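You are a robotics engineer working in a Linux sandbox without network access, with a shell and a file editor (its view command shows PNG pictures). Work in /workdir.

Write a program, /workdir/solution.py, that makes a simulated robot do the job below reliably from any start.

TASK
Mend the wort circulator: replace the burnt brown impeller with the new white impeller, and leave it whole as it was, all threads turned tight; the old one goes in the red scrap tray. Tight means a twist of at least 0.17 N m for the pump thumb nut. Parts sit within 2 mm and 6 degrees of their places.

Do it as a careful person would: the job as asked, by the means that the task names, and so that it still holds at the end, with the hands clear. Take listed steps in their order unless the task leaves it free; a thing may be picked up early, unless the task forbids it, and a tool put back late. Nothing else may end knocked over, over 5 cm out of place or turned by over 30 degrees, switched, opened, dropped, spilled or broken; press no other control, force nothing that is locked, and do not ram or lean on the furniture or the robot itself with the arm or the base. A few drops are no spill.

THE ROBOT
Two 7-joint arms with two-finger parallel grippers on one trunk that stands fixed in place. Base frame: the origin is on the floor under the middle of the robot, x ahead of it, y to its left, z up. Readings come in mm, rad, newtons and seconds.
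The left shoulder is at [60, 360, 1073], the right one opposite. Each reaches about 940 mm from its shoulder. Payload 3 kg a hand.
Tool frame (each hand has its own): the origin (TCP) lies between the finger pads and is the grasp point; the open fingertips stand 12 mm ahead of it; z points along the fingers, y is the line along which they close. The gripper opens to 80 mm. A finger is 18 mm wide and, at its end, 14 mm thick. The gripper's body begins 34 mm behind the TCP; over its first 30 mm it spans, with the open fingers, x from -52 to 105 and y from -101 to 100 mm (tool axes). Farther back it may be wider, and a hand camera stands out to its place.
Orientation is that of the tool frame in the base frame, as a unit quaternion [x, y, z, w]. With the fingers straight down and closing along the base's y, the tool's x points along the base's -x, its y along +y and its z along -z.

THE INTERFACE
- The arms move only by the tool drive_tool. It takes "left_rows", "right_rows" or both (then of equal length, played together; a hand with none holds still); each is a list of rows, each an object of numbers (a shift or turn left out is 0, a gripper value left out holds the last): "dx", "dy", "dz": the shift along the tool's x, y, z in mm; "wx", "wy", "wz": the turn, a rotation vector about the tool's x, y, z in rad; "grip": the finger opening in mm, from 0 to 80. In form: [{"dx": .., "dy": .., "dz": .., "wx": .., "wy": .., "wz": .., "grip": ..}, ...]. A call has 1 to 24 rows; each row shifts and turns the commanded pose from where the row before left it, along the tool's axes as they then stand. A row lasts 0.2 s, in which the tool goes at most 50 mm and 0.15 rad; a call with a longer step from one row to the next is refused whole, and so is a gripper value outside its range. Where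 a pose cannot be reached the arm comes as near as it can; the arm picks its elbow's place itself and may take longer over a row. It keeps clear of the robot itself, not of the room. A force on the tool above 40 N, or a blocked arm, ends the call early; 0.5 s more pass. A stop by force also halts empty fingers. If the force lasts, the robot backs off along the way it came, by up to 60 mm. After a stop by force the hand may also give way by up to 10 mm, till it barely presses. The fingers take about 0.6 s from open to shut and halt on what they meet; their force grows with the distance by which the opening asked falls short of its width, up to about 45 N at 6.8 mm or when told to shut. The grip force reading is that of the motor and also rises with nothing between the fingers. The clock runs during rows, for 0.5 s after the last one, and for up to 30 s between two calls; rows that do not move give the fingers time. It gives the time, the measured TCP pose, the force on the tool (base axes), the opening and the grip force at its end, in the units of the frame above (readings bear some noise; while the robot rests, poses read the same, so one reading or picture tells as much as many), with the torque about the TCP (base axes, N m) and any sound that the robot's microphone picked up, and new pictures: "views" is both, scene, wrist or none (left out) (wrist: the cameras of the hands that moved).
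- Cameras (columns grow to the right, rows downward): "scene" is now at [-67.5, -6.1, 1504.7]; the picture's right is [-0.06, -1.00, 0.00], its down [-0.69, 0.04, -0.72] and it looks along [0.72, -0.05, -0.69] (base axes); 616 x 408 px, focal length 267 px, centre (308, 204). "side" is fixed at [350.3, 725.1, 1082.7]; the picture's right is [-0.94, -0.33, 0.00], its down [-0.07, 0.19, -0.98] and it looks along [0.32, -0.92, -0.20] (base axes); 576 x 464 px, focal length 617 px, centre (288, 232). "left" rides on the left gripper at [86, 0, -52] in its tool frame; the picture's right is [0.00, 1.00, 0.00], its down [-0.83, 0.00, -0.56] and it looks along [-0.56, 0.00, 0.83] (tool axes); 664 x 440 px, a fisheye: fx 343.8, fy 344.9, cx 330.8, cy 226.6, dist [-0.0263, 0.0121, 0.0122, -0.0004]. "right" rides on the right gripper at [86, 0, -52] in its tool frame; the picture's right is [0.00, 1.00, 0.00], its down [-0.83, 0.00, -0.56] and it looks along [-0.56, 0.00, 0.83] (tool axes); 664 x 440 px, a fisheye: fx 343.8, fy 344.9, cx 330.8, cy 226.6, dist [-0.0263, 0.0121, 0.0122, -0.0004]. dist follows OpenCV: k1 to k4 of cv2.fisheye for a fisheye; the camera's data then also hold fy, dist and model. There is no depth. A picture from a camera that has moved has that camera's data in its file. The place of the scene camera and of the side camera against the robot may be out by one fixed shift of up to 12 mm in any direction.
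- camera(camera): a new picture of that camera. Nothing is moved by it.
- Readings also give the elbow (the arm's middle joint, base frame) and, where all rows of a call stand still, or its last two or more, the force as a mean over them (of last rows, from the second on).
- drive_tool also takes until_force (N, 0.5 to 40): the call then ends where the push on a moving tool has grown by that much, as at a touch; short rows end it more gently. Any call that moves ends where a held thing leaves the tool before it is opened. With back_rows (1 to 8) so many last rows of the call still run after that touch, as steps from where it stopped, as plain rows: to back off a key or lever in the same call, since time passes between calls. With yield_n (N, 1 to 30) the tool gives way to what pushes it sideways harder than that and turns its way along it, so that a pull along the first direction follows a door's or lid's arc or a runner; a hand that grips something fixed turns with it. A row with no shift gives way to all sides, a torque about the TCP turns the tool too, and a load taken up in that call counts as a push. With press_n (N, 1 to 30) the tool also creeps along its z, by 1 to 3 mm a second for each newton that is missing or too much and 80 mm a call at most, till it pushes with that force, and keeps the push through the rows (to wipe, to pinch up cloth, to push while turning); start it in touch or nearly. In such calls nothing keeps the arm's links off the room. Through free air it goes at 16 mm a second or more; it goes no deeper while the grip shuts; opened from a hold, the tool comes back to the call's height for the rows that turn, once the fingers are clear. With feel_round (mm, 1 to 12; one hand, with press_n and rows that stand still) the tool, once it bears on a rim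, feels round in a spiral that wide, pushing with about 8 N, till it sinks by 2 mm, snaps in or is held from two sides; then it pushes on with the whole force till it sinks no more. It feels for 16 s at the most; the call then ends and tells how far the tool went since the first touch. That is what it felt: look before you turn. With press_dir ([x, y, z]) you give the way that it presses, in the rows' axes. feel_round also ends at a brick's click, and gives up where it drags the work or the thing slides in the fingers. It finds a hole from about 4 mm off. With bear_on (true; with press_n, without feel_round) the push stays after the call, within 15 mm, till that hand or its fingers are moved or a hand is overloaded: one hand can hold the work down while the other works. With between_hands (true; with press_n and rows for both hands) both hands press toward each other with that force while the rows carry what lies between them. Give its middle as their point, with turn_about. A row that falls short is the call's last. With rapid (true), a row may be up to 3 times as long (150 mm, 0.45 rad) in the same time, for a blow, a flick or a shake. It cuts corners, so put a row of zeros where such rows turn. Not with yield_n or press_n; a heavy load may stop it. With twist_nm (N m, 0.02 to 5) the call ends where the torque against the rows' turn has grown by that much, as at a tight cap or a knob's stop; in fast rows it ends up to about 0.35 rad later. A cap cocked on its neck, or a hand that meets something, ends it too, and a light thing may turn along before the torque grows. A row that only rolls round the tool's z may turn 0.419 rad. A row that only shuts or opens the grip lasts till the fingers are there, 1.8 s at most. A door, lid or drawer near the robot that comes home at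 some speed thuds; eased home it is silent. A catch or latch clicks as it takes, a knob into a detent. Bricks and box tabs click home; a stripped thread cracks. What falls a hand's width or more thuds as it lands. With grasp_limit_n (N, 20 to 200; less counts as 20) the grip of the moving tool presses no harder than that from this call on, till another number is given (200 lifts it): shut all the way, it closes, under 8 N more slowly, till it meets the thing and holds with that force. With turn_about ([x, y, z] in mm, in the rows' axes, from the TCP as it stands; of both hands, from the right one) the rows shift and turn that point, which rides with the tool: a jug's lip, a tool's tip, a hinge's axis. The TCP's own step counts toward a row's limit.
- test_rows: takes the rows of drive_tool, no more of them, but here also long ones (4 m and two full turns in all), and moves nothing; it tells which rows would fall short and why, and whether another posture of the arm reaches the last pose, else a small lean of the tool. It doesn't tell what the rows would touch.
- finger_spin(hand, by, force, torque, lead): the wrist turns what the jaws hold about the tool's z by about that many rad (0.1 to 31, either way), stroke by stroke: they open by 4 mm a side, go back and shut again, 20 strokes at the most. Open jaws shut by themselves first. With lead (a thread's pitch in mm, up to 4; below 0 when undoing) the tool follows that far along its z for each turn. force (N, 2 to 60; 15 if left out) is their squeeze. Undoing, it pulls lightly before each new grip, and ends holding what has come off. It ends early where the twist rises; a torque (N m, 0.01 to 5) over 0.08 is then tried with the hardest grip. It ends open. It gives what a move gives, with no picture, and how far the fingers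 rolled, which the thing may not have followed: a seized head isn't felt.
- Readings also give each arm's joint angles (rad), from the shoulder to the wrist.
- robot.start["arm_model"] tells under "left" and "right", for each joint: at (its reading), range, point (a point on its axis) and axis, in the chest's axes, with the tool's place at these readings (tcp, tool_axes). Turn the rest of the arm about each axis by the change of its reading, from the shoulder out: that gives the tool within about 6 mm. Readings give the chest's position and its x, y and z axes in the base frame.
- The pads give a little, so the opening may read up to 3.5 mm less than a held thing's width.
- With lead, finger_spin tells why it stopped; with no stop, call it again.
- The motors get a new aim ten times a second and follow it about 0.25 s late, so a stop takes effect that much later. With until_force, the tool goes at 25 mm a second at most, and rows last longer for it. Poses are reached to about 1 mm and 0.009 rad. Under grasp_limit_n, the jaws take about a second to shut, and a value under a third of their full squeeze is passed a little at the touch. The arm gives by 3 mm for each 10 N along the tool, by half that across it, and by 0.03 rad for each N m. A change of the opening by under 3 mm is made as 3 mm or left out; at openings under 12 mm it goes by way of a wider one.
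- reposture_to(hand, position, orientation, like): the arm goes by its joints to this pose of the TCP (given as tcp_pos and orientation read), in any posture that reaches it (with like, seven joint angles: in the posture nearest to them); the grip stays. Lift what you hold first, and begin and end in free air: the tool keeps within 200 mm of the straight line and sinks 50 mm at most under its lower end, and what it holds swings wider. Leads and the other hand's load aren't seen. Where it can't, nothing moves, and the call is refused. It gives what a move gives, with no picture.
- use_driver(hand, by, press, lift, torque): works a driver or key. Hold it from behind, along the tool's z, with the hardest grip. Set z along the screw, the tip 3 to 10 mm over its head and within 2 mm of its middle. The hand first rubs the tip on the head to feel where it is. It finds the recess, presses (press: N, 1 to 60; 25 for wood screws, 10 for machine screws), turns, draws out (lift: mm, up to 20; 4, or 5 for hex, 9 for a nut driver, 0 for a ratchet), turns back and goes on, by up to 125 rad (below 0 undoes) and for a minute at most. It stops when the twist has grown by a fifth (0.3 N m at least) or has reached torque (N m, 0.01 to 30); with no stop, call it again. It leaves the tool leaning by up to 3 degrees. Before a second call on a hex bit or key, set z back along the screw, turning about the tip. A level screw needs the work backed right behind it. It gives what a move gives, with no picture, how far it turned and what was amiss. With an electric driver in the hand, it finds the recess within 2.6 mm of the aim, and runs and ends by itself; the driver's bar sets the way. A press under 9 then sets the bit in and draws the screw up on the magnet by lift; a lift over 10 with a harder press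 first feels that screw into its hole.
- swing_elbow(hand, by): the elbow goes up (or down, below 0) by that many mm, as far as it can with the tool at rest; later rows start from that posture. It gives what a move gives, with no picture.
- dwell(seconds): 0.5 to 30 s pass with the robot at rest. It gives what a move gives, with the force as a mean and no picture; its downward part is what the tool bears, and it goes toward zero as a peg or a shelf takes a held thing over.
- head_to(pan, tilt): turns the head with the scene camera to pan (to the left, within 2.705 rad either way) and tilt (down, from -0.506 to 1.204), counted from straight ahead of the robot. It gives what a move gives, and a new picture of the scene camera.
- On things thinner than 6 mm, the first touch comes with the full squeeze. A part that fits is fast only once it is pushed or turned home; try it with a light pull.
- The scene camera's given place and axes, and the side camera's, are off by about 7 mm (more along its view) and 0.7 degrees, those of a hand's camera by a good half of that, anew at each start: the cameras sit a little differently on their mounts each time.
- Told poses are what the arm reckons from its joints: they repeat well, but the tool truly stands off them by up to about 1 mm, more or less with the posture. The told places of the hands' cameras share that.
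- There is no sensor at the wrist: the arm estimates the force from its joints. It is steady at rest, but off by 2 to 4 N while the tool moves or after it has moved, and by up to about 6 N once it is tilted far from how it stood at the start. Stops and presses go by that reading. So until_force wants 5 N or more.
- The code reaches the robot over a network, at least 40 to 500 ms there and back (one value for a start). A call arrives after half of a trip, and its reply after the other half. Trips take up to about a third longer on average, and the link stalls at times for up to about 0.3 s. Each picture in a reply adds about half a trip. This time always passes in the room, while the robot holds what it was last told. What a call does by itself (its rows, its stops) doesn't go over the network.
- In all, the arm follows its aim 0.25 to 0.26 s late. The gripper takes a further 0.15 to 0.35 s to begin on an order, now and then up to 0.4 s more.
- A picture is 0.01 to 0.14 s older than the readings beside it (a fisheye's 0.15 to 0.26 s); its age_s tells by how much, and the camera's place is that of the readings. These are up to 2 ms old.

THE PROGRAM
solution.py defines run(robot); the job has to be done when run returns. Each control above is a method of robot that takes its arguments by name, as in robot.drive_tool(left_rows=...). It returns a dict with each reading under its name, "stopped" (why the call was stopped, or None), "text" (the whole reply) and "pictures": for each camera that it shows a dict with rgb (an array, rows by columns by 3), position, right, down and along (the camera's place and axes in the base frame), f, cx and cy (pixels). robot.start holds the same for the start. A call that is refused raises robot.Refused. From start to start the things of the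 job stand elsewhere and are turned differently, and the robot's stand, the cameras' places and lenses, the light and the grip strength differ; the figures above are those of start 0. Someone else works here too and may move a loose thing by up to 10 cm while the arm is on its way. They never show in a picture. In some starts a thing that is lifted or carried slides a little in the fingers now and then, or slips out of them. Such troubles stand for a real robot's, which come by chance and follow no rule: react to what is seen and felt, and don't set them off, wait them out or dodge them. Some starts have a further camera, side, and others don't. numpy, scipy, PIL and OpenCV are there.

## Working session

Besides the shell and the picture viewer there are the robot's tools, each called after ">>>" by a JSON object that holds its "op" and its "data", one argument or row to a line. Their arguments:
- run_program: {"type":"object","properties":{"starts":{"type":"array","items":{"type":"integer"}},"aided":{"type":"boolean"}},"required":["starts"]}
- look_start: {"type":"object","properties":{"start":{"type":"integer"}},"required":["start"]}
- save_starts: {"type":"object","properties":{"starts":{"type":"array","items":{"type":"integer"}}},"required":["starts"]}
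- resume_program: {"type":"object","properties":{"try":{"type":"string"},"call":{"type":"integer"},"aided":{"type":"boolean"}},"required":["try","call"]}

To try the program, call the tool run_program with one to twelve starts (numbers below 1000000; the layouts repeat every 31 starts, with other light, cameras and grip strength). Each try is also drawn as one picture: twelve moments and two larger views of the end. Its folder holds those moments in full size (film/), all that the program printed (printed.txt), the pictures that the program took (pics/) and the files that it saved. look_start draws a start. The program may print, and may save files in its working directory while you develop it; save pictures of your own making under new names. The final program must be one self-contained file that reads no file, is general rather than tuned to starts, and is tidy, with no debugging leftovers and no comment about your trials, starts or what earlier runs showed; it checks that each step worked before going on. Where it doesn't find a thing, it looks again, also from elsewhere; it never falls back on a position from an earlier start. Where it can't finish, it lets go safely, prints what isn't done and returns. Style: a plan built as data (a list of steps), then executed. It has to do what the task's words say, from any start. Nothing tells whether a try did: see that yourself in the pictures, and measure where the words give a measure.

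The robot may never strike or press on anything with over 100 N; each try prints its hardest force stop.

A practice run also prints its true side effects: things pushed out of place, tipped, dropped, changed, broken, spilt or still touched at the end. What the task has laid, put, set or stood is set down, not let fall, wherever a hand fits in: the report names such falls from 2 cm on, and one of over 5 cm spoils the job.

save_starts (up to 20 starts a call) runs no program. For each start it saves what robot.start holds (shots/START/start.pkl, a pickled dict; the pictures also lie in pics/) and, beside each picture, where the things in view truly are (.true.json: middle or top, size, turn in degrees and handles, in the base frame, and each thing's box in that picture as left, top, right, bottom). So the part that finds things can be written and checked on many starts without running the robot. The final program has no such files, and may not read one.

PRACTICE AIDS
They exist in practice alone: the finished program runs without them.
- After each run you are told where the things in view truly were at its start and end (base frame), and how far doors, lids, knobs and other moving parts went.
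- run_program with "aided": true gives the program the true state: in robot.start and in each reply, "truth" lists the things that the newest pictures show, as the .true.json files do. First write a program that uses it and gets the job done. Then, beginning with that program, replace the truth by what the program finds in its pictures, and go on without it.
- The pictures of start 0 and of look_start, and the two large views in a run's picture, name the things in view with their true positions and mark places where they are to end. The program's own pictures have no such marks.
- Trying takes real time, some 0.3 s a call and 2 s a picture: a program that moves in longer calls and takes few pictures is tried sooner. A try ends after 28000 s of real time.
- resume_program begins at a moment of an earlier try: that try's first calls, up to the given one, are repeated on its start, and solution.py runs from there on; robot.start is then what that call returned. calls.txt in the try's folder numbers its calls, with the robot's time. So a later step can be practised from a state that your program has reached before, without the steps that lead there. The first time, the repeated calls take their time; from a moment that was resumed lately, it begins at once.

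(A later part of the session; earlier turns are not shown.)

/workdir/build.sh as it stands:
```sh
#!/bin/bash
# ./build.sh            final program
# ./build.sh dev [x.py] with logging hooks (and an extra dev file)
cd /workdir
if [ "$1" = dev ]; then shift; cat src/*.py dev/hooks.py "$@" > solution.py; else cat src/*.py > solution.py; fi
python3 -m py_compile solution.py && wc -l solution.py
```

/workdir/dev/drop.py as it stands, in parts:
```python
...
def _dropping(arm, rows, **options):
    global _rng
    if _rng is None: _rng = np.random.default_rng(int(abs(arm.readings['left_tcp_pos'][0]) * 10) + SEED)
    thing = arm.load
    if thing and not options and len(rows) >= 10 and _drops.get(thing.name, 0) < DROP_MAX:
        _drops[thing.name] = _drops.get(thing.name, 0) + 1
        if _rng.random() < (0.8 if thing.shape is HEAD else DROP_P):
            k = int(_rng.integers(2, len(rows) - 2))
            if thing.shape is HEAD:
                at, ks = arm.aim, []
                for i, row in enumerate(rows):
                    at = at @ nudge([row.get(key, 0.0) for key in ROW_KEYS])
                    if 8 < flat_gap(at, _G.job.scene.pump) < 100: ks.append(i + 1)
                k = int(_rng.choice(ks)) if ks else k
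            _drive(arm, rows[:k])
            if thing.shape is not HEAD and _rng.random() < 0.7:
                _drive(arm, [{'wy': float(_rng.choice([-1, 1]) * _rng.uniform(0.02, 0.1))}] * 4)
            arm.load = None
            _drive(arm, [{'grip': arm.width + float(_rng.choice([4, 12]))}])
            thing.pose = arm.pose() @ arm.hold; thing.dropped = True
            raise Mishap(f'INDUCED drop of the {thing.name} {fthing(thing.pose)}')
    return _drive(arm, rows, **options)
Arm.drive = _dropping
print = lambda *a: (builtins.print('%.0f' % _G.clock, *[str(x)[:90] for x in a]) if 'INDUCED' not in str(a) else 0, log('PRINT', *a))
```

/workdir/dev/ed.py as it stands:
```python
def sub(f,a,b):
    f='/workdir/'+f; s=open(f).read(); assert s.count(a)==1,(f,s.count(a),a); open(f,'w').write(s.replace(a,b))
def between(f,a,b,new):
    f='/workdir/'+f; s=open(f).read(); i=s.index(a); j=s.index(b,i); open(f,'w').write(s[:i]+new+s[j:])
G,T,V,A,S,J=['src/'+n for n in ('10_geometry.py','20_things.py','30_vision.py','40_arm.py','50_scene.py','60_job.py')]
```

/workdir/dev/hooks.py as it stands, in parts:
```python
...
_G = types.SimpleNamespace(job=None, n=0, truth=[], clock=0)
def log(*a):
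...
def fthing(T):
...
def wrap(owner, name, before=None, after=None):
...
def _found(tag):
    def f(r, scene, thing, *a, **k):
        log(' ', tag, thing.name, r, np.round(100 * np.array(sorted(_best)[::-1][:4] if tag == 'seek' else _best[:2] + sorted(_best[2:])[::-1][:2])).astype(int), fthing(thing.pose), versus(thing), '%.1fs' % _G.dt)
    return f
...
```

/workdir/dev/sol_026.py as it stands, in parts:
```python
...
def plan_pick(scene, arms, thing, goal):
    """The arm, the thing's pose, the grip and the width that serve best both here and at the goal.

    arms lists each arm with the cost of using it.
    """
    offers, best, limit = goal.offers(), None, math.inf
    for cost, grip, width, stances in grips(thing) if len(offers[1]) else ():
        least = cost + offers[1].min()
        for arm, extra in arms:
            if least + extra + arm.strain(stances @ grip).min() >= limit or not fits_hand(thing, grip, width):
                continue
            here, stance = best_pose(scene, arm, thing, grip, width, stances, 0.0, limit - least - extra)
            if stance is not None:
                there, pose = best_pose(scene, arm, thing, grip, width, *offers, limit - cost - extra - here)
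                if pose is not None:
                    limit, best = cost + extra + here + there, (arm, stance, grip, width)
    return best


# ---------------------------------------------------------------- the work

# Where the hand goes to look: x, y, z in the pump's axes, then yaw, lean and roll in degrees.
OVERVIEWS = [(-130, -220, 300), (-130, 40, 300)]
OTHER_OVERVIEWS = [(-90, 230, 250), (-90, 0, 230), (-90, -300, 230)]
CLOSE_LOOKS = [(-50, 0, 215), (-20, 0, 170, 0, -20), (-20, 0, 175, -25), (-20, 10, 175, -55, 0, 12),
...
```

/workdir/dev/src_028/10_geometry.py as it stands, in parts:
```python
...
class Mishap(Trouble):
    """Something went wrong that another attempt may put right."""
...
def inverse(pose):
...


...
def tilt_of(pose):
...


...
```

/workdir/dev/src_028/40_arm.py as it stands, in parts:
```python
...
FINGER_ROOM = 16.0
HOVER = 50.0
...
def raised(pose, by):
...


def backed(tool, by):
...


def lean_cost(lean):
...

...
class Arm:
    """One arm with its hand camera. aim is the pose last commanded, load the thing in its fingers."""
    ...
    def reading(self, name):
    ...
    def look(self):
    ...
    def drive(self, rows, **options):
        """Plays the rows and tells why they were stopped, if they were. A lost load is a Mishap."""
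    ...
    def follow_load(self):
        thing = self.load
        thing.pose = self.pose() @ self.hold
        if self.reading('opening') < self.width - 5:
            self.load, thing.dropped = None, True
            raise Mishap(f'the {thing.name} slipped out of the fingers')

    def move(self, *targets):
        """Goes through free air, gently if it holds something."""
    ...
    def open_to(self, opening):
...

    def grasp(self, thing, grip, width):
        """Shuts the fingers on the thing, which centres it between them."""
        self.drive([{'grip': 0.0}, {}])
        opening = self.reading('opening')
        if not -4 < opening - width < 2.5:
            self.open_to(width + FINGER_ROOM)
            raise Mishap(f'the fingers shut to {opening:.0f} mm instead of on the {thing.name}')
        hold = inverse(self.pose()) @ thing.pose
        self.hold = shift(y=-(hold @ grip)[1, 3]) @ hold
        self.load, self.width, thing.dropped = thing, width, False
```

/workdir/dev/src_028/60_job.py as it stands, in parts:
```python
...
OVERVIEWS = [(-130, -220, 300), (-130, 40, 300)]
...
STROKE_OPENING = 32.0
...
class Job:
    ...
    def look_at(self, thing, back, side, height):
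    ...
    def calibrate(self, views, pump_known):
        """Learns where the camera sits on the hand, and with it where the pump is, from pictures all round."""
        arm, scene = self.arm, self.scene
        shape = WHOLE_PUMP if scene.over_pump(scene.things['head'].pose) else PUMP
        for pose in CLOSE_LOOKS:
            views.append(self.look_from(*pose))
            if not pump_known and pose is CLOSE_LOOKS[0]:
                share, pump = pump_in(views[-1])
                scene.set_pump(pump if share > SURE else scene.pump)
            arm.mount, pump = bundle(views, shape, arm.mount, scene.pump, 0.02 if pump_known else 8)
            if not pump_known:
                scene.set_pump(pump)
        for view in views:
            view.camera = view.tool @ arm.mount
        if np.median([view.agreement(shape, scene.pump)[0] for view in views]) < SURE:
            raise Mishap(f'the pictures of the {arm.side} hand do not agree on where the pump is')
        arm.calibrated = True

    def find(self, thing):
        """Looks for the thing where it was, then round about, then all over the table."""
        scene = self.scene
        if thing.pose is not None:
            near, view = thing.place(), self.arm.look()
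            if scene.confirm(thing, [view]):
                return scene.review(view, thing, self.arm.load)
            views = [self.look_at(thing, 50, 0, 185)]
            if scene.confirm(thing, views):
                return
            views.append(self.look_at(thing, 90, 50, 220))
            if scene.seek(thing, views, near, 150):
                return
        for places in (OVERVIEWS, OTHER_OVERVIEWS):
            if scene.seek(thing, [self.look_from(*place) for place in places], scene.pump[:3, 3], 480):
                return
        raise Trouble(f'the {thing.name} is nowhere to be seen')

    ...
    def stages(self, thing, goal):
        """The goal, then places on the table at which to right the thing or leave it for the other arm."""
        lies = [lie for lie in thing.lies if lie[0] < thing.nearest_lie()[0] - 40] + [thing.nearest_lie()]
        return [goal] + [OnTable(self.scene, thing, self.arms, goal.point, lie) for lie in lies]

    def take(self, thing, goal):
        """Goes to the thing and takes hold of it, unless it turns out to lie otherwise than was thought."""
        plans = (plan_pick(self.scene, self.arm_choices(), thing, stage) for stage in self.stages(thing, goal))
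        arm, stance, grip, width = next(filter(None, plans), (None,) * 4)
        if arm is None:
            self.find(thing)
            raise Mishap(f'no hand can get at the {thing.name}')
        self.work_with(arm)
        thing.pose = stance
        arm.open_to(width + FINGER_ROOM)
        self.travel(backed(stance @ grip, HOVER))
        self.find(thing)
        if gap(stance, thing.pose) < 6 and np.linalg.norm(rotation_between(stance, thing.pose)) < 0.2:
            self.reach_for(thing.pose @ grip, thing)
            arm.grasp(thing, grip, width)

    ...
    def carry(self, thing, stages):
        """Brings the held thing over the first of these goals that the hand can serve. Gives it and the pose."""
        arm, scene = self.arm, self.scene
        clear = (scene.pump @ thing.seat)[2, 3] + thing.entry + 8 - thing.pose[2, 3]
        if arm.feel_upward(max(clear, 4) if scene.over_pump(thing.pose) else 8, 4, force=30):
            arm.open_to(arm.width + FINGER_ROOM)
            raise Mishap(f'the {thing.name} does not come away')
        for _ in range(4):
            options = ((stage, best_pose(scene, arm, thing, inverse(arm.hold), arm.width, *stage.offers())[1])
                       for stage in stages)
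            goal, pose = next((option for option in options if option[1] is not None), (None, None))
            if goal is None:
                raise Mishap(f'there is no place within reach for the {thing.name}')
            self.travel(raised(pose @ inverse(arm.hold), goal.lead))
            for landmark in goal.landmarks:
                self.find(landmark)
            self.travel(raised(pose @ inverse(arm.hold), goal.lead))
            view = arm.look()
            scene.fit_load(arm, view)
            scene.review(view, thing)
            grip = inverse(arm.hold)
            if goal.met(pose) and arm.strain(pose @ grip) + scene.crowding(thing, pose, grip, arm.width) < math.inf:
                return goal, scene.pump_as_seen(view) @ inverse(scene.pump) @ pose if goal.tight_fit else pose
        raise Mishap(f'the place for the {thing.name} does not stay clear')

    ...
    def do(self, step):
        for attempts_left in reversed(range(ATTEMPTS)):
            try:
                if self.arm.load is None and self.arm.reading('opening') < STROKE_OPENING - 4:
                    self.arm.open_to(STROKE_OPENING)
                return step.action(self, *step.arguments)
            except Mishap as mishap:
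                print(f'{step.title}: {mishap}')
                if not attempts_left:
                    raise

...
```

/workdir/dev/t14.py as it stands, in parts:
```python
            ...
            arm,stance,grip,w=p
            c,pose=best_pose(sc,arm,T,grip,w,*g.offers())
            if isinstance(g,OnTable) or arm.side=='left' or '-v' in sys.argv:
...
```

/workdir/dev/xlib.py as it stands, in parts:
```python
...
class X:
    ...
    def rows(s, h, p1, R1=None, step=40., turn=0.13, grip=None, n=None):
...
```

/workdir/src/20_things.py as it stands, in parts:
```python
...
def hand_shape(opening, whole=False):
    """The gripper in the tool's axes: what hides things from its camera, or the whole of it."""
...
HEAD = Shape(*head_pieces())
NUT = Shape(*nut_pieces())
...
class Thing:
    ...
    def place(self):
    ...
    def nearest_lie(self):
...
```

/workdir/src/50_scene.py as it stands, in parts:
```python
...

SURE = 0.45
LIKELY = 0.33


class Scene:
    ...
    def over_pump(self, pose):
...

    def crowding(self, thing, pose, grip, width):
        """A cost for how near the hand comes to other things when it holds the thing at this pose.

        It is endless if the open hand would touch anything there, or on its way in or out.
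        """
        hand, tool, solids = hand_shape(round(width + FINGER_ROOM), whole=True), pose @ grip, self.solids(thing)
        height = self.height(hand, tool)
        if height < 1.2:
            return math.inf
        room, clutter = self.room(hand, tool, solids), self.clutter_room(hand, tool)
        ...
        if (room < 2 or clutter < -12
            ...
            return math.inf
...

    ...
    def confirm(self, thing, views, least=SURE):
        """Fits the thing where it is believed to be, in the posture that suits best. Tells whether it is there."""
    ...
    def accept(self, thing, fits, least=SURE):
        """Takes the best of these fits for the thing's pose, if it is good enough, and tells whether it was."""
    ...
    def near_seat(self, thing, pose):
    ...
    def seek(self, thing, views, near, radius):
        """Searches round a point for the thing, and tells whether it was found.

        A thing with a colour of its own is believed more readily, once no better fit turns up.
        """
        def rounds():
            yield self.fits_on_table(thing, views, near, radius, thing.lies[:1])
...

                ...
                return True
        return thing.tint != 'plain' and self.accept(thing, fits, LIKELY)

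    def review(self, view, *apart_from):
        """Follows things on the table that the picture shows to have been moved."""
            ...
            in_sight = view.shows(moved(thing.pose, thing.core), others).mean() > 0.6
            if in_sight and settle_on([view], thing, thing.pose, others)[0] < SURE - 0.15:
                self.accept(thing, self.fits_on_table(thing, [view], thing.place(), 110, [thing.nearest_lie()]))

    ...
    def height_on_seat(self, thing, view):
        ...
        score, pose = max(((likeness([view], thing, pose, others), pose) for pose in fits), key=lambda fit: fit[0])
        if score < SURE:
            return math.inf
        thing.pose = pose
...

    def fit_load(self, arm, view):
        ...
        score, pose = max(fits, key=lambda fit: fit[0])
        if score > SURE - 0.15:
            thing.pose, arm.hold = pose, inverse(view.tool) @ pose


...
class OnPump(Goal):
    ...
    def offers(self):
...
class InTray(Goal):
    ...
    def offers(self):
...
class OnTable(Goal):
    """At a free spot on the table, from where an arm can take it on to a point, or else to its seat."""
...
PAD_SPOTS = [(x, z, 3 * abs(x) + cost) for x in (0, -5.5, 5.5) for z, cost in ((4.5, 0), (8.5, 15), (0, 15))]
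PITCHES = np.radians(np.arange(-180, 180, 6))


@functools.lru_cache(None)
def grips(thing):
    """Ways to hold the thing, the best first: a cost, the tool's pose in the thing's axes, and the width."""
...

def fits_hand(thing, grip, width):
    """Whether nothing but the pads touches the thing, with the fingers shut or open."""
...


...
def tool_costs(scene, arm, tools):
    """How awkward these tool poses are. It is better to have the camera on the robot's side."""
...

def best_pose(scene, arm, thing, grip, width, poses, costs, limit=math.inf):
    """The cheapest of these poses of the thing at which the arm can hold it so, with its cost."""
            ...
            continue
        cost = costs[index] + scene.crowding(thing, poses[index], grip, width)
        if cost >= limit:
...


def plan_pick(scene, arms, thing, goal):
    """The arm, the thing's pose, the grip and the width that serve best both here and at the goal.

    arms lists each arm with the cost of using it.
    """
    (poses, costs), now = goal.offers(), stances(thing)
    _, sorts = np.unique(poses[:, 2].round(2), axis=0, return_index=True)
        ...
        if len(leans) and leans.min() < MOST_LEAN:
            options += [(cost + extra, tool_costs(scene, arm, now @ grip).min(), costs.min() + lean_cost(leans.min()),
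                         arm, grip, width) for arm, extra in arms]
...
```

```bash
cd /workdir && python3 - <<'EOF'
exec(open('/workdir/dev/ed.py').read())
sub(S,"SURE = 0.45\nLIKELY = 0.33\n","# The likeness at which a thing is believed at once, and those that do where no better fit turns up.\nSURE, LIKELY, FAINT = 0.45, 0.39, 0.32\n")
sub(S,'''        """Searches round a point for the thing, and tells whether it was found.

        A thing with a colour of its own is believed more readily, once no better fit turns up.
        """
''','''        """Searches round a point for the thing, and tells whether it was found."""
''')
sub(S,"        return thing.tint != 'plain' and self.accept(thing, fits, LIKELY)","        return self.accept(thing, fits, LIKELY if thing.tint == 'plain' else FAINT)")
sub(S,"        if score < SURE:\n            return math.inf","        if score < LIKELY:\n            return math.inf")
sub(S,"others)[0] < SURE - 0.15:","others)[0] < FAINT:")
sub(S,"        if score > SURE - 0.15:","        if score > FAINT:")
sub(S,"    def crowding(self, thing, pose, grip, width):","    def crowding(self, thing, pose, grip, opening):")
sub(S,"hand_shape(round(width + FINGER_ROOM), whole=True), pose @ grip","hand_shape(round(opening), whole=True), pose @ grip")
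sub(S,"def best_pose(scene, arm, thing, grip, width, poses","def best_pose(scene, arm, thing, grip, opening, poses")
sub(S,"scene.crowding(thing, poses[index], grip, width)","scene.crowding(thing, poses[index], grip, opening)")
between(S,"def plan_pick(",'''    (poses, costs), now''','''def plan_pick(scene, arms, thing, goal):
    """The arm, the thing's pose, the grip, its width and the opening that serve best here and at the goal.

    arms lists each arm with the cost of using it.
    """
''')
s=open('/workdir/'+S).read(); i=s.index("            options += [(cost + extra, tool_costs")
open('/workdir/'+S,'w').write(s[:i]+'''            for arm, extra in arms:
                least = tool_costs(scene, arm, now @ grip).min(), costs.min() + lean_cost(leans.min())
                options += [(cost + extra + more, *least, arm, grip, width, width + room) for room, more in OPENINGS]
    best, limit = None, math.inf
    for cost, least_here, least_there, arm, grip, width, opening in sorted(options, key=lambda one: sum(one[:3])):
        if cost + least_here + least_there >= limit:
            break
        if not fits_hand(thing, grip, width):
            continue
        here, stance = best_pose(scene, arm, thing, grip, opening, now, 0.0, limit - cost - least_there)
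        if stance is not None:
            there, pose = best_pose(scene, arm, thing, grip, width + FINGER_ROOM, poses, costs, limit - cost - here)
            if pose is not None:
                limit, best = cost + here + there, (arm, stance, grip, width, opening)
    return best
''')
sub(S,"PITCHES = np.radians","# How much wider than the thing the fingers may come to it, and what that costs.\nOPENINGS = (FINGER_ROOM, 0), (7.0, 70)\nPITCHES = np.radians")
sub(S,"def fits_hand(","@functools.lru_cache(None)\ndef fits_hand(") if 0 else None
# arm
sub(A,'''            self.load, thing.dropped = None, True
            raise''','''            thing.dropped = True
            self.let_go()
            self.move(raised(self.aim, 30))
            raise''')
sub(A,'''    def grasp(self''','''    def let_go(self):
        self.open_to(self.width + FINGER_ROOM)

    def grasp(self''')
sub(A,'''        self.drive([{'grip': 0.0}, {}])
        opening = self.reading('opening')
        if not -4 < opening - width < 2.5:
            self.open_to(width + FINGER_ROOM)
''','''        before = self.reading('opening')
        self.drive([{'grip': 0.0}, {}])
        opening = self.reading('opening')
        if not -4 < opening - width < 2.5:
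            self.open_to(before)
            self.move(backed(self.aim, HOVER))
''')
# job
between(J,"            near, view = thing.place()","        for places in (OVERVIEWS",'''            near, first = thing.place(), self.arm.look()
            if scene.confirm(thing, [first]):
                return scene.review(first, thing, self.arm.load)
            views = [self.look_at(thing, 50, 0, 185)]
            if scene.confirm(thing, views):
                return
            views += [self.look_at(thing, 90, 50, 220), first]
            if scene.seek(thing, views, near, 150) or (not thing.dropped and scene.confirm(thing, views, FAINT)):
                return
''')
sub(J,'''        """The goal, then places on the table at which to right the thing or leave it for the other arm."""
        lies = [lie for lie in thing.lies if lie[0] < thing.nearest_lie()[0] - 40] + [thing.nearest_lie()]
        return [goal] + [OnTable(self.scene, thing, self.arms, goal.point, lie) for lie in lies]
''','''        """The goal, then places on the table at which to right the thing or leave it for the other arm."""
        now = thing.nearest_lie()
        lies = [lie for lie in thing.lies if lie[0] < now[0] - 40] + [now]
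        direct = [] if goal.tight_fit and tilt_of(thing.pose) > 0.5 else [goal]
        return direct + [OnTable(self.scene, thing, self.arms, goal.point, lie) for lie in lies]
''')
sub(J,"arm, stance, grip, width = next(filter(None, plans), (None,) * 4)","arm, stance, grip, width, opening = next(filter(None, plans), (None,) * 5)")
sub(J,"        arm.open_to(width + FINGER_ROOM)\n","        arm.open_to(opening)\n")
sub(J,'''force=30):
            arm.open_to(arm.width + FINGER_ROOM)
''','''force=30):
            arm.let_go()
''')
sub(J,'''        arm, scene = self.arm, self.scene
        clear = (''','''        arm, scene, opening = self.arm, self.scene, self.arm.width + FINGER_ROOM
        clear = (''')
sub(J,"inverse(arm.hold), arm.width, *stage.offers())","inverse(arm.hold), opening, *stage.offers())")
sub(J,"scene.crowding(thing, pose, grip, arm.width)","scene.crowding(thing, pose, grip, opening)")
sub(J,'''        arm.open_to(arm.width + FINGER_ROOM)
        thing.pose = raised''','''        arm.let_go()
        thing.pose = raised''')
sub(J,'''                if self.arm.load is None and self.arm.reading('opening') < STROKE_OPENING - 4:
                    self.arm.open_to(STROKE_OPENING)
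''','')
EOF
grep -n "FINGER_ROOM" src/*.py; sed -n '/def unscrew/,/def bring/p' src/60_job.py
```

```text
src/40_arm.py:8:FINGER_ROOM = 16.0
src/40_arm.py:181:        self.open_to(self.width + FINGER_ROOM)
src/50_scene.py:332:OPENINGS = (FINGER_ROOM, 0), (7.0, 70)
src/50_scene.py:357:    hands = (hand_shape(round(width + more), whole=True) for more in (3, FINGER_ROOM))
src/50_scene.py:416:            there, pose = best_pose(scene, arm, thing, grip, width + FINGER_ROOM, poses, costs, limit - cost - here)
src/60_job.py:135:        arm, scene, opening = self.arm, self.scene, self.arm.width + FINGER_ROOM
src/60_job.py:306:            arm.open_to(min(80, arm.reading('opening') + FINGER_ROOM))
    def unscrew(self, name):
        """Turns the nut until a light pull lifts it, and keeps hold of it."""
        nut = self.scene.things[name]
        if nut.dropped:
            return
        start, (_, grip, width) = self.go_to_nut(nut, -1), grips(nut)[0]
        self.turn_nut(start, -1, round(THREAD_LENGTH * STROKES_PER_MM))
        for _ in range(20):
            self.turn_nut(start, -1, 3)
            self.arm.move(raised(start, THREAD_LENGTH + grip[2, 3] - STROKE_HEIGHT))
            nut.pose = self.arm.aim @ inverse(grip)
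            self.arm.grasp(nut, grip, width)
            if not self.arm.feel_upward(6, 1, force=8):
                return
            self.arm.open_to(STROKE_OPENING)
            self.arm.move(start)
        raise Trouble(f'the {name} does not come off its thread')

    def bring(self, name, kind):
```

```bash
cd /workdir && python3 - <<'EOF'
exec(open('/workdir/dev/ed.py').read())
sub(J,'''        if nut.dropped:
            return
        start, (_''','''        if nut.dropped:
            self.find(nut)
            if not self.scene.near_seat(nut, nut.pose):
                return
        start, (_''')
EOF
cat > dev/drop.py <<'EOF'

# ======== DEV: induced drops, like the natural ones ========
_rng = None
_drops = {}
_drive = Arm.drive
DROP_P, SEED = 0.5, 0
wrap(Job, 'do', before=lambda job, st: _drops.clear())
def _dropping(arm, rows, **options):
    global _rng
    if _rng is None: _rng = np.random.default_rng(int(abs(arm.readings['left_tcp_pos'][0]) * 10) + SEED)
    thing = arm.load
    if thing and not options and len(rows) >= 10 and not _drops:
        _drops[thing.name] = 1
        if _rng.random() < DROP_P:
            off_pump = _G.job.scene.over_pump(thing.pose)
            if off_pump and thing.shape is NUT: k = int(_rng.integers(max(len(rows) - 9, 2), len(rows) - 1))
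            else: k = int(_rng.integers(1 if off_pump else 3, min(len(rows) - 3, 13)))
            _drive(arm, rows[:k])
            if thing.shape is not HEAD and _rng.random() < (0.75 if thing.shape is NUT else 0.4):
                _drive(arm, [{'wy': float(_rng.choice([-1, 1]) * _rng.uniform(0.02, 0.09))}] * 4)
            arm.load = None
            more = [dict(r) for r in rows[k:k + 4]]; more[0]['grip'] = arm.width + 10
            print('INDUCED', thing.name, fthing(thing.pose))
            _drive(arm, more)
            arm.load = thing
            _drive(arm, [{'grip': 0.0}])
            raise Mishap('INDUCED: caught again')
    return _drive(arm, rows, **options)
Arm.drive = _dropping
print = lambda *a: (builtins.print('%.0f' % _G.clock, *[str(x)[:90] for x in a]) if 'INDUCED' not in str(a) and 'slipped' not in str(a) else 0, log('PRINT', *a))
EOF
sed -i "s/np.round(100 \* np.array(sorted(_best)\[::-1\]\[:4\] if tag == 'seek'/np.round(100 * np.array(sorted(_best)[::-1][:3] if tag == 'seek'/" dev/hooks.py
./build.sh dev dev/drop.py; time python3 dev/t14.py '028_start4[0-3]' | tail -12
```

```text
1811 solution.py
-- 40Traceback (most recent call last):
  File "/workdir/dev/t14.py", line 23, in <module>
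    arm,stance,grip,w=p
    ^^^^^^^^^^^^^^^^^
ValueError: too many values to unpack (expected 4)

real	0m2.375s
user	0m2.461s
sys	0m0.066s
```

```bash
cd /workdir && sed -i 's/arm,stance,grip,w=p/arm,stance,grip,w,op=p/; s/best_pose(sc,arm,T,grip,w,/best_pose(sc,arm,T,grip,w+FINGER_ROOM,/' dev/t14.py dev/t16.py && time python3 dev/t14.py '028_start4[0-3]' | tail -12
```

```text
-- 41
right nut    OnTable right [  0. -52.  87.] y90 l0 -> [ -56. -132.   15.] y30 l0 cost 41 1.8s [[ 43. 120. 120.]]
left nut     OnTable right [-0. 52. 87.] y90 l0 -> [-56. 156.  15.] y0 l-0 cost 41 1.1s [[ 56. 116. 181.]]
head         OnTable right [  0.   0. 108.] y15 l-0 -> [ -24. -340.   42.] y-15 l0 cost 106 1.9s [[ 62. 104.  56.]]
-- 42
right nut    OnTable right [  0. -52.  87.] y90 l0 -> [  -8. -228.   15.] y0 l-0 cost 45 0.9s [[ 68. 160.  76.]]
left nut     OnTable right [ 0. 52. 91.] y90 l0 -> [ 24. 124.  19.] y30 l0 cost 62 4.1s [[ 32. 192. 115.]]
head         OnTable right [  0.   0. 108.] y15 l0 -> [  -8. -356.   42.] y-0 l0 cost 118 2.0s [[ 52. 108.  44.]]
-- 43
right nut    OnTable right [  0. -52.  87.] y90 l0 -> [ -40. -164.   15.] y15 l0 cost 30 0.8s [[ 75. 128. 148.]]
left nut     OnTable right [ 0. 52. 87.] y90 l0 -> [-72. 124.  15.] y-15 l0 cost 59 1.1s [[ 38.  92. 176.]]
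head         OnTable right [  0.  -0. 108.] y15 l0 -> [  24. -228.   42.] y15 l0 cost 93 1.9s [[ 31. 136.  56.]]
real	0m38.085s
user	0m37.944s
sys	0m0.137s
```

>>> {"op": "run_program", "data": {
  "starts": [52,53,54,55,56,57,58,59,60,61,62,63],
  "aided": true
}}

```text
start 52: the program ran to its end; ended at 565 s after 142 calls; force stops 0; side effects: wp head on the floor; picture: runs/029_start52/film.png
truly, at the start (base frame, mm): white impeller middle [717.0, -118.0, 773.0], turned -178.0 degrees; steel pump head middle [681.0, 0.0, 837.0], turned -90.0 degrees; pump thumb nut middle [695.0, 52.0, 825.0], turned -90.0 degrees; pump thumb nut middle [695.0, -52.0, 825.0], turned -90.0 degrees; red scrap tray top [725.0, 221.0, 749.0], turned -125.0 degrees; leaflet middle [881.0, -231.0, 878.0], turned -95.0 degrees; red scrap tray middle [725.0, 221.0, 760.0], turned -125.0 degrees
truly, at the end (base frame, mm): white impeller middle [717.0, -118.0, 773.0], turned -178.0 degrees; steel pump head middle [859.0, -284.0, 20.0], turned -83.0 degrees; pump thumb nut middle [707.0, 116.0, 753.0], turned -179.0 degrees; pump thumb nut middle [640.0, -197.0, 753.0], turned -21.0 degrees; burnt brown impeller middle [695.0, 0.0, 809.0], turned -90.0 degrees; red scrap tray top [725.0, 221.0, 749.0], turned -125.0 degrees
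565 Stopped: the head is nowhere to be seen. Not done: set the head aside; put the old impeller in the tray; fit the new impeller; put the head b

start 53: the program ran to its end; ended at 268 s after 83 calls; force stops 0; side effects: wp nut1 on the floor; picture: runs/029_start53/film.png
truly, at the start (base frame, mm): white impeller middle [704.0, -277.0, 773.0], turned 15.0 degrees; steel pump head middle [681.0, -100.0, 837.0], turned -90.0 degrees; pump thumb nut middle [695.0, -48.0, 825.0], turned -90.0 degrees; pump thumb nut middle [695.0, -152.0, 825.0], turned -90.0 degrees; red scrap tray top [765.0, 136.0, 749.0], turned -95.0 degrees; red scrap tray middle [765.0, 136.0, 760.0], turned -95.0 degrees
truly, at the end (base frame, mm): white impeller middle [704.0, -277.0, 773.0], turned 15.0 degrees; steel pump head middle [681.0, -100.0, 837.0], turned -90.0 degrees; pump thumb nut middle [695.0, -48.0, 825.0], turned -90.0 degrees; pump thumb nut middle [154.0, -221.0, 12.0], turned -36.0 degrees; red scrap tray top [765.0, 136.0, 749.0], turned -95.0 degrees
268 Stopped: the right nut is nowhere to be seen. Not done: set the right nut aside; unscrew the left nut; set the left nut aside; set the head aside;

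start 54: the program ran to its end; ended at 1404 s after 584 calls; force stops 0; side effects: none; picture: runs/029_start54/film.png
truly, at the start (base frame, mm): white impeller middle [666.0, -133.0, 773.0], turned -69.0 degrees; steel pump head middle [681.0, 0.0, 837.0], turned -90.0 degrees; pump thumb nut middle [695.0, 52.0, 825.0], turned -90.0 degrees; pump thumb nut middle [695.0, -52.0, 825.0], turned -90.0 degrees; red scrap tray top [733.0, 270.0, 749.0], turned -92.0 degrees; leaflet middle [913.0, -233.0, 878.0], turned -85.0 degrees; red scrap tray middle [733.0, 270.0, 760.0], turned -92.0 degrees
truly, at the end (base frame, mm): white impeller middle [695.0, 0.0, 809.0], turned -74.0 degrees; steel pump head middle [682.0, 0.0, 837.0], turned -90.0 degrees; pump thumb nut middle [695.0, 52.0, 825.0], turned -3.0 degrees; pump thumb nut middle [695.0, -52.0, 825.0], turned -26.0 degrees; burnt brown impeller middle [732.0, 270.0, 777.0], turned -21.0 degrees; red scrap tray top [733.0, 270.0, 749.0], turned -92.0 degrees
1404 Done: the new impeller is in, the pump is whole and tight, and the old impeller is in the

start 55: the program ran to its end; ended at 1291 s after 692 calls; force stops 0; side effects: none; picture: runs/029_start55/film.png
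truly, at the start (base frame, mm): white impeller middle [565.0, -328.0, 773.0], turned 92.0 degrees; steel pump head middle [681.0, -100.0, 837.0], turned -90.0 degrees; pump thumb nut middle [695.0, -48.0, 825.0], turned -90.0 degrees; pump thumb nut middle [695.0, -152.0, 825.0], turned -90.0 degrees; red scrap tray top [676.0, 61.0, 749.0], turned -76.0 degrees; leaflet middle [860.0, -324.0, 878.0], turned -89.0 degrees; red scrap tray middle [676.0, 61.0, 760.0], turned -76.0 degrees
truly, at the end (base frame, mm): white impeller middle [695.0, -100.0, 809.0], turned 107.0 degrees; steel pump head middle [681.0, -100.0, 837.0], turned -89.0 degrees; pump thumb nut middle [695.0, -48.0, 825.0], turned 67.0 degrees; pump thumb nut middle [695.0, -152.0, 825.0], turned -85.0 degrees; burnt brown impeller middle [674.0, 60.0, 777.0], turned -60.0 degrees; red scrap tray top [676.0, 61.0, 749.0], turned -76.0 degrees
1291 Done: the new impeller is in, the pump is whole and tight, and the old impeller is in the

start 56: the program ran to its end; ended at 436 s after 121 calls; force stops 0; side effects: wp nut0 on the floor; picture: runs/029_start56/film.png
truly, at the start (base frame, mm): white impeller middle [693.0, -177.0, 773.0], turned 22.0 degrees; steel pump head middle [731.0, 0.0, 837.0], turned -90.0 degrees; pump thumb nut middle [745.0, 52.0, 825.0], turned -90.0 degrees; pump thumb nut middle [745.0, -52.0, 825.0], turned -90.0 degrees; red scrap tray top [699.0, 143.0, 749.0], turned 26.0 degrees; leaflet middle [930.0, -220.0, 878.0], turned -88.0 degrees; red scrap tray middle [699.0, 143.0, 760.0], turned 26.0 degrees
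truly, at the end (base frame, mm): white impeller middle [693.0, -177.0, 773.0], turned 22.0 degrees; steel pump head middle [731.0, 0.0, 837.0], turned -90.0 degrees; pump thumb nut middle [1051.0, -95.0, 12.0], turned 77.0 degrees; pump thumb nut middle [738.0, -277.0, 753.0], turned -56.0 degrees; red scrap tray top [699.0, 143.0, 749.0], turned 26.0 degrees
436 Stopped: the left nut is nowhere to be seen. Not done: set the left nut aside; set the head aside; put the old impeller in the tray; fit the new

start 57: the program ran to its end; ended at 315 s after 94 calls; force stops 0; side effects: none; picture: runs/029_start57/film.png
truly, at the start (base frame, mm): white impeller middle [741.0, 118.0, 773.0], turned 54.0 degrees; steel pump head middle [681.0, 0.0, 837.0], turned -90.0 degrees; pump thumb nut middle [695.0, 52.0, 825.0], turned -90.0 degrees; pump thumb nut middle [695.0, -52.0, 825.0], turned -90.0 degrees; red scrap tray top [743.0, 251.0, 749.0], turned -73.0 degrees; leaflet middle [904.0, -236.0, 878.0], turned -93.0 degrees; red scrap tray middle [743.0, 251.0, 760.0], turned -73.0 degrees
truly, at the end (base frame, mm): 
239 set the right nut aside: no hand can get at the right nut
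251 set the right nut aside: no hand can get at the right nut
263 set the right nut aside: no hand can get at the right nut
274 set the right nut aside: no hand can get at the right nut
286 set the right nut aside: no hand can get at the right nut
298 set the right nut aside: no hand can get at the right nut
310 set the right nut aside: no hand can get at the right nut
315 Stopped: no hand can get at the right nut. Not done: set the right nut aside; unscrew the left nut; set the left nut aside; set the head aside;

start 58: the program ran to its end; ended at 525 s after 146 calls; force stops 0; side effects: none; picture: runs/029_start58/film.png
truly, at the start (base frame, mm): white impeller middle [456.0, -348.0, 773.0], turned 149.0 degrees; steel pump head middle [552.0, -411.0, 837.0], turned -135.0 degrees; pump thumb nut middle [599.0, -384.0, 825.0], turned -135.0 degrees; pump thumb nut middle [525.0, -458.0, 825.0], turned -135.0 degrees; red scrap tray top [685.0, -232.0, 749.0], turned -115.0 degrees; leaflet middle [560.0, -711.0, 878.0], turned -132.0 degrees
truly, at the end (base frame, mm): white impeller middle [456.0, -348.0, 773.0], turned 149.0 degrees; steel pump head middle [552.0, -411.0, 837.0], turned -135.0 degrees; pump thumb nut middle [605.0, -346.0, 753.0], turned 164.0 degrees; pump thumb nut middle [347.0, -514.0, 753.0], turned -69.0 degrees; red scrap tray top [685.0, -232.0, 749.0], turned -115.0 degrees
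443 set the left nut aside: no hand can get at the left nut
456 set the left nut aside: no hand can get at the left nut
469 set the left nut aside: no hand can get at the left nut
482 set the left nut aside: no hand can get at the left nut
495 set the left nut aside: no hand can get at the left nut
508 set the left nut aside: no hand can get at the left nut
520 set the left nut aside: no hand can get at the left nut
525 Stopped: no hand can get at the left nut. Not done: set the left nut aside; set the head aside; put the old impeller in the tray; fit the new

start 59: the program ran to its end; ended at 568 s after 193 calls; force stops 0; side effects: wp worn was dropped, not set down; picture: runs/029_start59/film.png
truly, at the start (base frame, mm): white impeller middle [756.0, -185.0, 773.0], turned -152.0 degrees; steel pump head middle [731.0, -50.0, 837.0], turned -90.0 degrees; pump thumb nut middle [745.0, 2.0, 825.0], turned -90.0 degrees; pump thumb nut middle [745.0, -102.0, 825.0], turned -90.0 degrees; red scrap tray top [746.0, 163.0, 749.0], turned -117.0 degrees; red scrap tray middle [746.0, 163.0, 760.0], turned -117.0 degrees
truly, at the end (base frame, mm): white impeller middle [756.0, -185.0, 773.0], turned -152.0 degrees; steel pump head middle [739.0, -371.0, 771.0], turned -106.0 degrees; pump thumb nut middle [706.0, 74.0, 753.0], turned 30.0 degrees; pump thumb nut middle [689.0, -278.0, 753.0], turned -33.0 degrees; burnt brown impeller middle [817.0, 11.0, 768.0], turned 36.0 degrees; red scrap tray top [746.0, 163.0, 749.0], turned -117.0 degrees
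508 put the old impeller in the tray: no hand can get at the old impeller
517 put the old impeller in the tray: no hand can get at the old impeller
526 put the old impeller in the tray: no hand can get at the old impeller
535 put the old impeller in the tray: no hand can get at the old impeller
544 put the old impeller in the tray: no hand can get at the old impeller
553 put the old impeller in the tray: no hand can get at the old impeller
561 put the old impeller in the tray: no hand can get at the old impeller
568 Stopped: no hand can get at the old impeller. Not done: put the old impeller in the tray; fit the new impeller; put the head back; put the right n

start 60: the program ran to its end; ended at 1521 s after 799 calls; force stops 0; side effects: none; picture: runs/029_start60/film.png
truly, at the start (base frame, mm): white impeller middle [817.0, -274.0, 773.0], turned 48.0 degrees; steel pump head middle [781.0, -100.0, 837.0], turned -90.0 degrees; pump thumb nut middle [795.0, -48.0, 825.0], turned -90.0 degrees; pump thumb nut middle [795.0, -152.0, 825.0], turned -90.0 degrees; red scrap tray top [849.0, 153.0, 749.0], turned -105.0 degrees
truly, at the end (base frame, mm): white impeller middle [796.0, -100.0, 809.0], turned -173.0 degrees; steel pump head middle [782.0, -101.0, 837.0], turned -90.0 degrees; pump thumb nut middle [795.0, -48.0, 825.0], turned -36.0 degrees; pump thumb nut middle [795.0, -152.0, 825.0], turned 62.0 degrees; burnt brown impeller middle [849.0, 154.0, 777.0], turned -31.0 degrees; red scrap tray top [849.0, 153.0, 749.0], turned -105.0 degrees
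735 fit the new impeller: the right arm falls short of where it is to go
1520 Done: the new impeller is in, the pump is whole and tight, and the old impeller is in the

start 61: the program ran to its end; ended at 711 s after 202 calls; force stops 0; side effects: wp worn was dropped, not set down; picture: runs/029_start61/film.png
truly, at the start (base frame, mm): white impeller middle [641.0, -290.0, 773.0], turned -81.0 degrees; steel pump head middle [731.0, -50.0, 837.0], turned -90.0 degrees; pump thumb nut middle [745.0, 2.0, 825.0], turned -90.0 degrees; pump thumb nut middle [745.0, -102.0, 825.0], turned -90.0 degrees; red scrap tray top [745.0, 123.0, 749.0], turned -97.0 degrees; red scrap tray middle [745.0, 123.0, 760.0], turned -97.0 degrees
truly, at the end (base frame, mm): white impeller middle [641.0, -290.0, 773.0], turned -81.0 degrees; steel pump head middle [723.0, -390.0, 771.0], turned -90.0 degrees; pump thumb nut middle [640.0, 42.0, 753.0], turned -73.0 degrees; pump thumb nut middle [705.0, -199.0, 753.0], turned -18.0 degrees; burnt brown impeller middle [795.0, -159.0, 768.0], turned 152.0 degrees; red scrap tray top [745.0, 123.0, 749.0], turned -97.0 degrees
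626 put the old impeller in the tray: no hand can get at the old impeller
639 put the old impeller in the tray: no hand can get at the old impeller
652 put the old impeller in the tray: no hand can get at the old impeller
665 put the old impeller in the tray: no hand can get at the old impeller
678 put the old impeller in the tray: no hand can get at the old impeller
691 put the old impeller in the tray: no hand can get at the old impeller
704 put the old impeller in the tray: no hand can get at the old impeller
711 Stopped: no hand can get at the old impeller. Not done: put the old impeller in the tray; fit the new impeller; put the head back; put the right n

start 62: the program ran to its end; ended at 1207 s after 486 calls; force stops 0; side effects: none; picture: runs/029_start62/film.png
truly, at the start (base frame, mm): white impeller middle [676.0, -152.0, 773.0], turned 129.0 degrees; steel pump head middle [681.0, 0.0, 837.0], turned -90.0 degrees; pump thumb nut middle [695.0, 52.0, 825.0], turned -90.0 degrees; pump thumb nut middle [695.0, -52.0, 825.0], turned -90.0 degrees; red scrap tray top [658.0, 152.0, 749.0], turned -3.0 degrees; red scrap tray middle [658.0, 152.0, 760.0], turned -3.0 degrees
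truly, at the end (base frame, mm): white impeller middle [695.0, 0.0, 809.0], turned -174.0 degrees; steel pump head middle [682.0, 0.0, 837.0], turned -90.0 degrees; pump thumb nut middle [695.0, 52.0, 825.0], turned 49.0 degrees; pump thumb nut middle [695.0, -52.0, 825.0], turned 69.0 degrees; burnt brown impeller middle [655.0, 152.0, 777.0], turned -74.0 degrees; red scrap tray top [658.0, 152.0, 749.0], turned -3.0 degrees
1207 Done: the new impeller is in, the pump is whole and tight, and the old impeller is in the

start 63: the program ran to its end; ended at 1258 s after 460 calls; force stops 0; side effects: none; picture: runs/029_start63/film.png
truly, at the start (base frame, mm): white impeller middle [668.0, -240.0, 773.0], turned -69.0 degrees; steel pump head middle [681.0, -100.0, 837.0], turned -90.0 degrees; pump thumb nut middle [695.0, -48.0, 825.0], turned -90.0 degrees; pump thumb nut middle [695.0, -152.0, 825.0], turned -90.0 degrees; red scrap tray top [722.0, 80.0, 749.0], turned -132.0 degrees; red scrap tray middle [722.0, 80.0, 760.0], turned -132.0 degrees
truly, at the end (base frame, mm): white impeller middle [695.0, -100.0, 809.0], turned -69.0 degrees; steel pump head middle [681.0, -100.0, 837.0], turned -90.0 degrees; pump thumb nut middle [695.0, -48.0, 825.0], turned 51.0 degrees; pump thumb nut middle [695.0, -152.0, 825.0], turned 32.0 degrees; burnt brown impeller middle [710.0, 68.0, 777.0], turned -75.0 degrees; red scrap tray top [722.0, 80.0, 749.0], turned -132.0 degrees
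1258 Done: the new impeller is in, the pump is whole and tight, and the old impeller is in the
```

```bash
cd /workdir; for s in 52 53 54 55 56 57 58 59 60 61 62 63; do echo "## $s"; awk '/INDUCED/{print; f=1; next} f&&/(confirm|seek).* True/{print; f=0} /Stopped|caught/{print}' runs/029_start$s/log.txt | sed -E 's/ +/ /g; s/PRINT //; s/\| err.*true/true/' | cut -c1-130; done
```

```text
## 52
 398.9 INDUCED left nut [-49.8 134.7 90. ] yaw-10.0 tilt13.3
 410.9 seek left nut True [59 59] [ 8.7 117.8 -0.1] yaw-0.1 tilt0.0 true yaw -179.0 tilt 180 0.2s
 429.7 INDUCED head [ -2.5 -88.7 101.3] yaw-8.9 tilt0.2
 565.3 Stopped: the head is nowhere to be seen. Not done: set the head aside; put the old impeller in the tray; fit the new impell
## 53
 217.5 INDUCED right nut [ -62.3 -118.9 102. ] yaw24.3 tilt13.8
 267.8 Stopped: the right nut is nowhere to be seen. Not done: set the right nut aside; unscrew the left nut; set the left nut asi
## 54
 220.7 INDUCED right nut [ 14.5 -158.9 86.4] yaw17.3 tilt0.1
 230.1 confirm right nut True [ 0 0 85 52] [ 15.3 -169.9 -0. ] yaw0.2 tilt0.0 true yaw -57.0 tilt 0 0.5s
 554.1 INDUCED new impeller [ -30.2 -128.5 75.9] yaw-59.7 tilt4.6
 570.0 seek new impeller True [56 29 27] [-136.1 -39.4 15.7] yaw-29.3 tilt73.8 true yaw -108.0 tilt 73 20.5s
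 684.2 INDUCED head [ -8. -310.2 65.1] yaw-29.8 tilt0.2
 690.5 confirm head True [ 3 4 68 68] [ -5.3 -307.4 -0.1] yaw-28.1 tilt0.1 true yaw -118.0 tilt 0 5.2s
 807.9 INDUCED right nut [ 10.7 -167.5 63.3] yaw-29.6 tilt18.9
 820.2 seek right nut True [49 15] [ -39. -183.4 -0.2] yaw0.2 tilt0.0 true yaw -124.0 tilt 180 0.2s
## 55
 212.4 INDUCED right nut [-22.4 -98.5 89.3] yaw43.2 tilt16.5
 223.2 seek right nut True [47 46] [ -80.5 -154.5 -0.2] yaw-0.0 tilt0.0 true yaw -56.0 tilt 180 0.2s
 386.9 INDUCED left nut [ -24.4 -147.7 84.1] yaw30.2 tilt0.1
 392.2 confirm left nut True [ 0 0 76 55] [ -24.4 -148.2 -0. ] yaw-0.1 tilt0.0 true yaw -3.0 tilt 0 0.7s
 450.3 INDUCED old impeller [ 1.4 0.2 96.3] yaw15.0 tilt1.9
 455.7 confirm old impeller True [ 0 0 64 61] [ 1.5 0.5 36.3] yaw0.0 tilt1.8 true yaw -87.0 tilt 0 0.4s
 686.2 INDUCED left nut [ -29.4 -150.4 98.8] yaw30.3 tilt17.7
 697.1 seek left nut True [47 38 0] [ -85.2 -170.1 -0.2] yaw-0.1 tilt0.0 true yaw -141.0 tilt 180 0.3s
## 56
 387.0 INDUCED left nut [-138.3 41.4 89. ] yaw30.2 tilt10.9
 435.7 Stopped: the left nut is nowhere to be seen. Not done: set the left nut aside; set the head aside; put the old impeller in 
## 57
 214.9 INDUCED right nut [ -18.3 -106.9 94.4] yaw40.8 tilt8.2
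 226.3 seek right nut True [70 70 70] [ 44.9 -69. 15.9] yaw179.9 tilt180.0 4.2s
 315.2 Stopped: no hand can get at the right nut. Not done: set the right nut aside; unscrew the left nut; set the left nut aside;
## 58
 240.2 INDUCED right nut [ -21.2 -128.3 91.8] yaw44.0 tilt12.4
 253.0 seek right nut True [83] [ -87.3 -218.2 0.1] yaw44.9 tilt0.0 true yaw -69.0 tilt 0 0.2s
 416.4 INDUCED left nut [ 9.3 85.4 95.4] yaw48.3 tilt14.3
 429.8 seek left nut True [67 45 43] [-22.7 82.7 15.9] yaw-135.1 tilt180.0 true yaw 164.0 tilt 180 4.2s
 525.0 Stopped: no hand can get at the left nut. Not done: set the left nut aside; set the head aside; put the old impeller in the
## 59
 482.9 INDUCED old impeller [17.1 5.7 90.6] yaw15.0 tilt17.4
 495.9 seek old impeller True [55 54 38] [83.7 37.1 14.6] yaw113.6 tilt73.3 true yaw 36.0 tilt 73 8.4s
 568.4 Stopped: no hand can get at the old impeller. Not done: put the old impeller in the tray; fit the new impeller; put the hea
## 60
 225.6 INDUCED right nut [ -56.4 -132.5 89.3] yaw15.0 tilt0.1
 231.9 confirm right nut True [ 0 0 85 53] [ -55.7 -132.2 -0. ] yaw0.1 tilt0.0 true yaw -5.0 tilt 0 0.6s
 395.0 INDUCED left nut [-49. 106.5 92.8] yaw23.7 tilt7.2
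 407.8 seek left nut True [60] [-108.4 85.7 -0.1] yaw0.1 tilt0.0 0.2s
 429.6 INDUCED head [ -2.8 -97.8 101.9] yaw-13.8 tilt0.1
 453.7 seek head True [61 61 58] [ -72.1 -134.4 0.2] yaw-24.7 tilt0.4 26.2s
 790.2 INDUCED head [ -9.9 -324.9 83.6] yaw-44.9 tilt0.3
 797.0 confirm head True [ 6 8 60 55] [ -10.1 -325.5 -0. ] yaw-44.5 tilt0.1 5.6s
 957.1 INDUCED left nut [-79.1 133.4 52. ] yaw-164.9 tilt180.0
 963.5 confirm left nut True [ 0 0 73 51] [-79.1 133.3 16. ] yaw-179.9 tilt180.0 0.6s
## 61
 442.3 INDUCED head [ 1.4 -39.9 101.7] yaw-5.2 tilt0.2
 468.3 seek head True [66 66 66] [ -0.8 -41.4 65.9] yaw10.3 tilt37.9 true yaw -74.0 tilt 38 200.5s
 569.1 INDUCED old impeller [-20.6 43.7 108. ] yaw19.4 tilt18.2
 602.0 seek old impeller True [53 53 53] [ 43.3 -83.2 13.3] yaw-75.0 tilt72.0 true yaw 152.0 tilt 72 14.3s
 711.1 Stopped: no hand can get at the old impeller. Not done: put the old impeller in the tray; fit the new impeller; put the hea
## 62
 418.9 INDUCED head [ -2.6 -97.1 101.4] yaw-8.3 tilt0.3
 440.8 seek head True [56 56 50] [ 43.2 -85. 40.4] yaw105.5 tilt125.5 true yaw -138.0 tilt 125 131.1s
 576.1 INDUCED new impeller [ -37. -151.5 107. ] yaw29.9 tilt18.3
 587.6 seek new impeller True [55 54 23] [-108. -132.9 15.2] yaw-104.5 tilt72.6 true yaw -58.0 tilt 72 17.6s
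 724.9 INDUCED right nut [ -38.1 -251.4 70.4] yaw18.5 tilt0.3
 730.1 confirm right nut True [ 0 0 76 57] [ -35.3 -236.4 -0. ] yaw-0.2 tilt0.0 true yaw 7.0 tilt 0 0.6s
## 63
 225.3 INDUCED right nut [ -9.1 -214.5 70.6] yaw-15.4 tilt7.7
 237.6 seek right nut True [48 47 41] [ -80.5 -217.9 -0.1] yaw-0.1 tilt0.0 0.3s
 433.4 INDUCED head [ -0.3 -0.4 101.3] yaw-0.0 tilt0.1
 458.4 seek head True [66 66 66] [ 1.3 -41.6 65.5] yaw12.5 tilt37.7 231.8s
```

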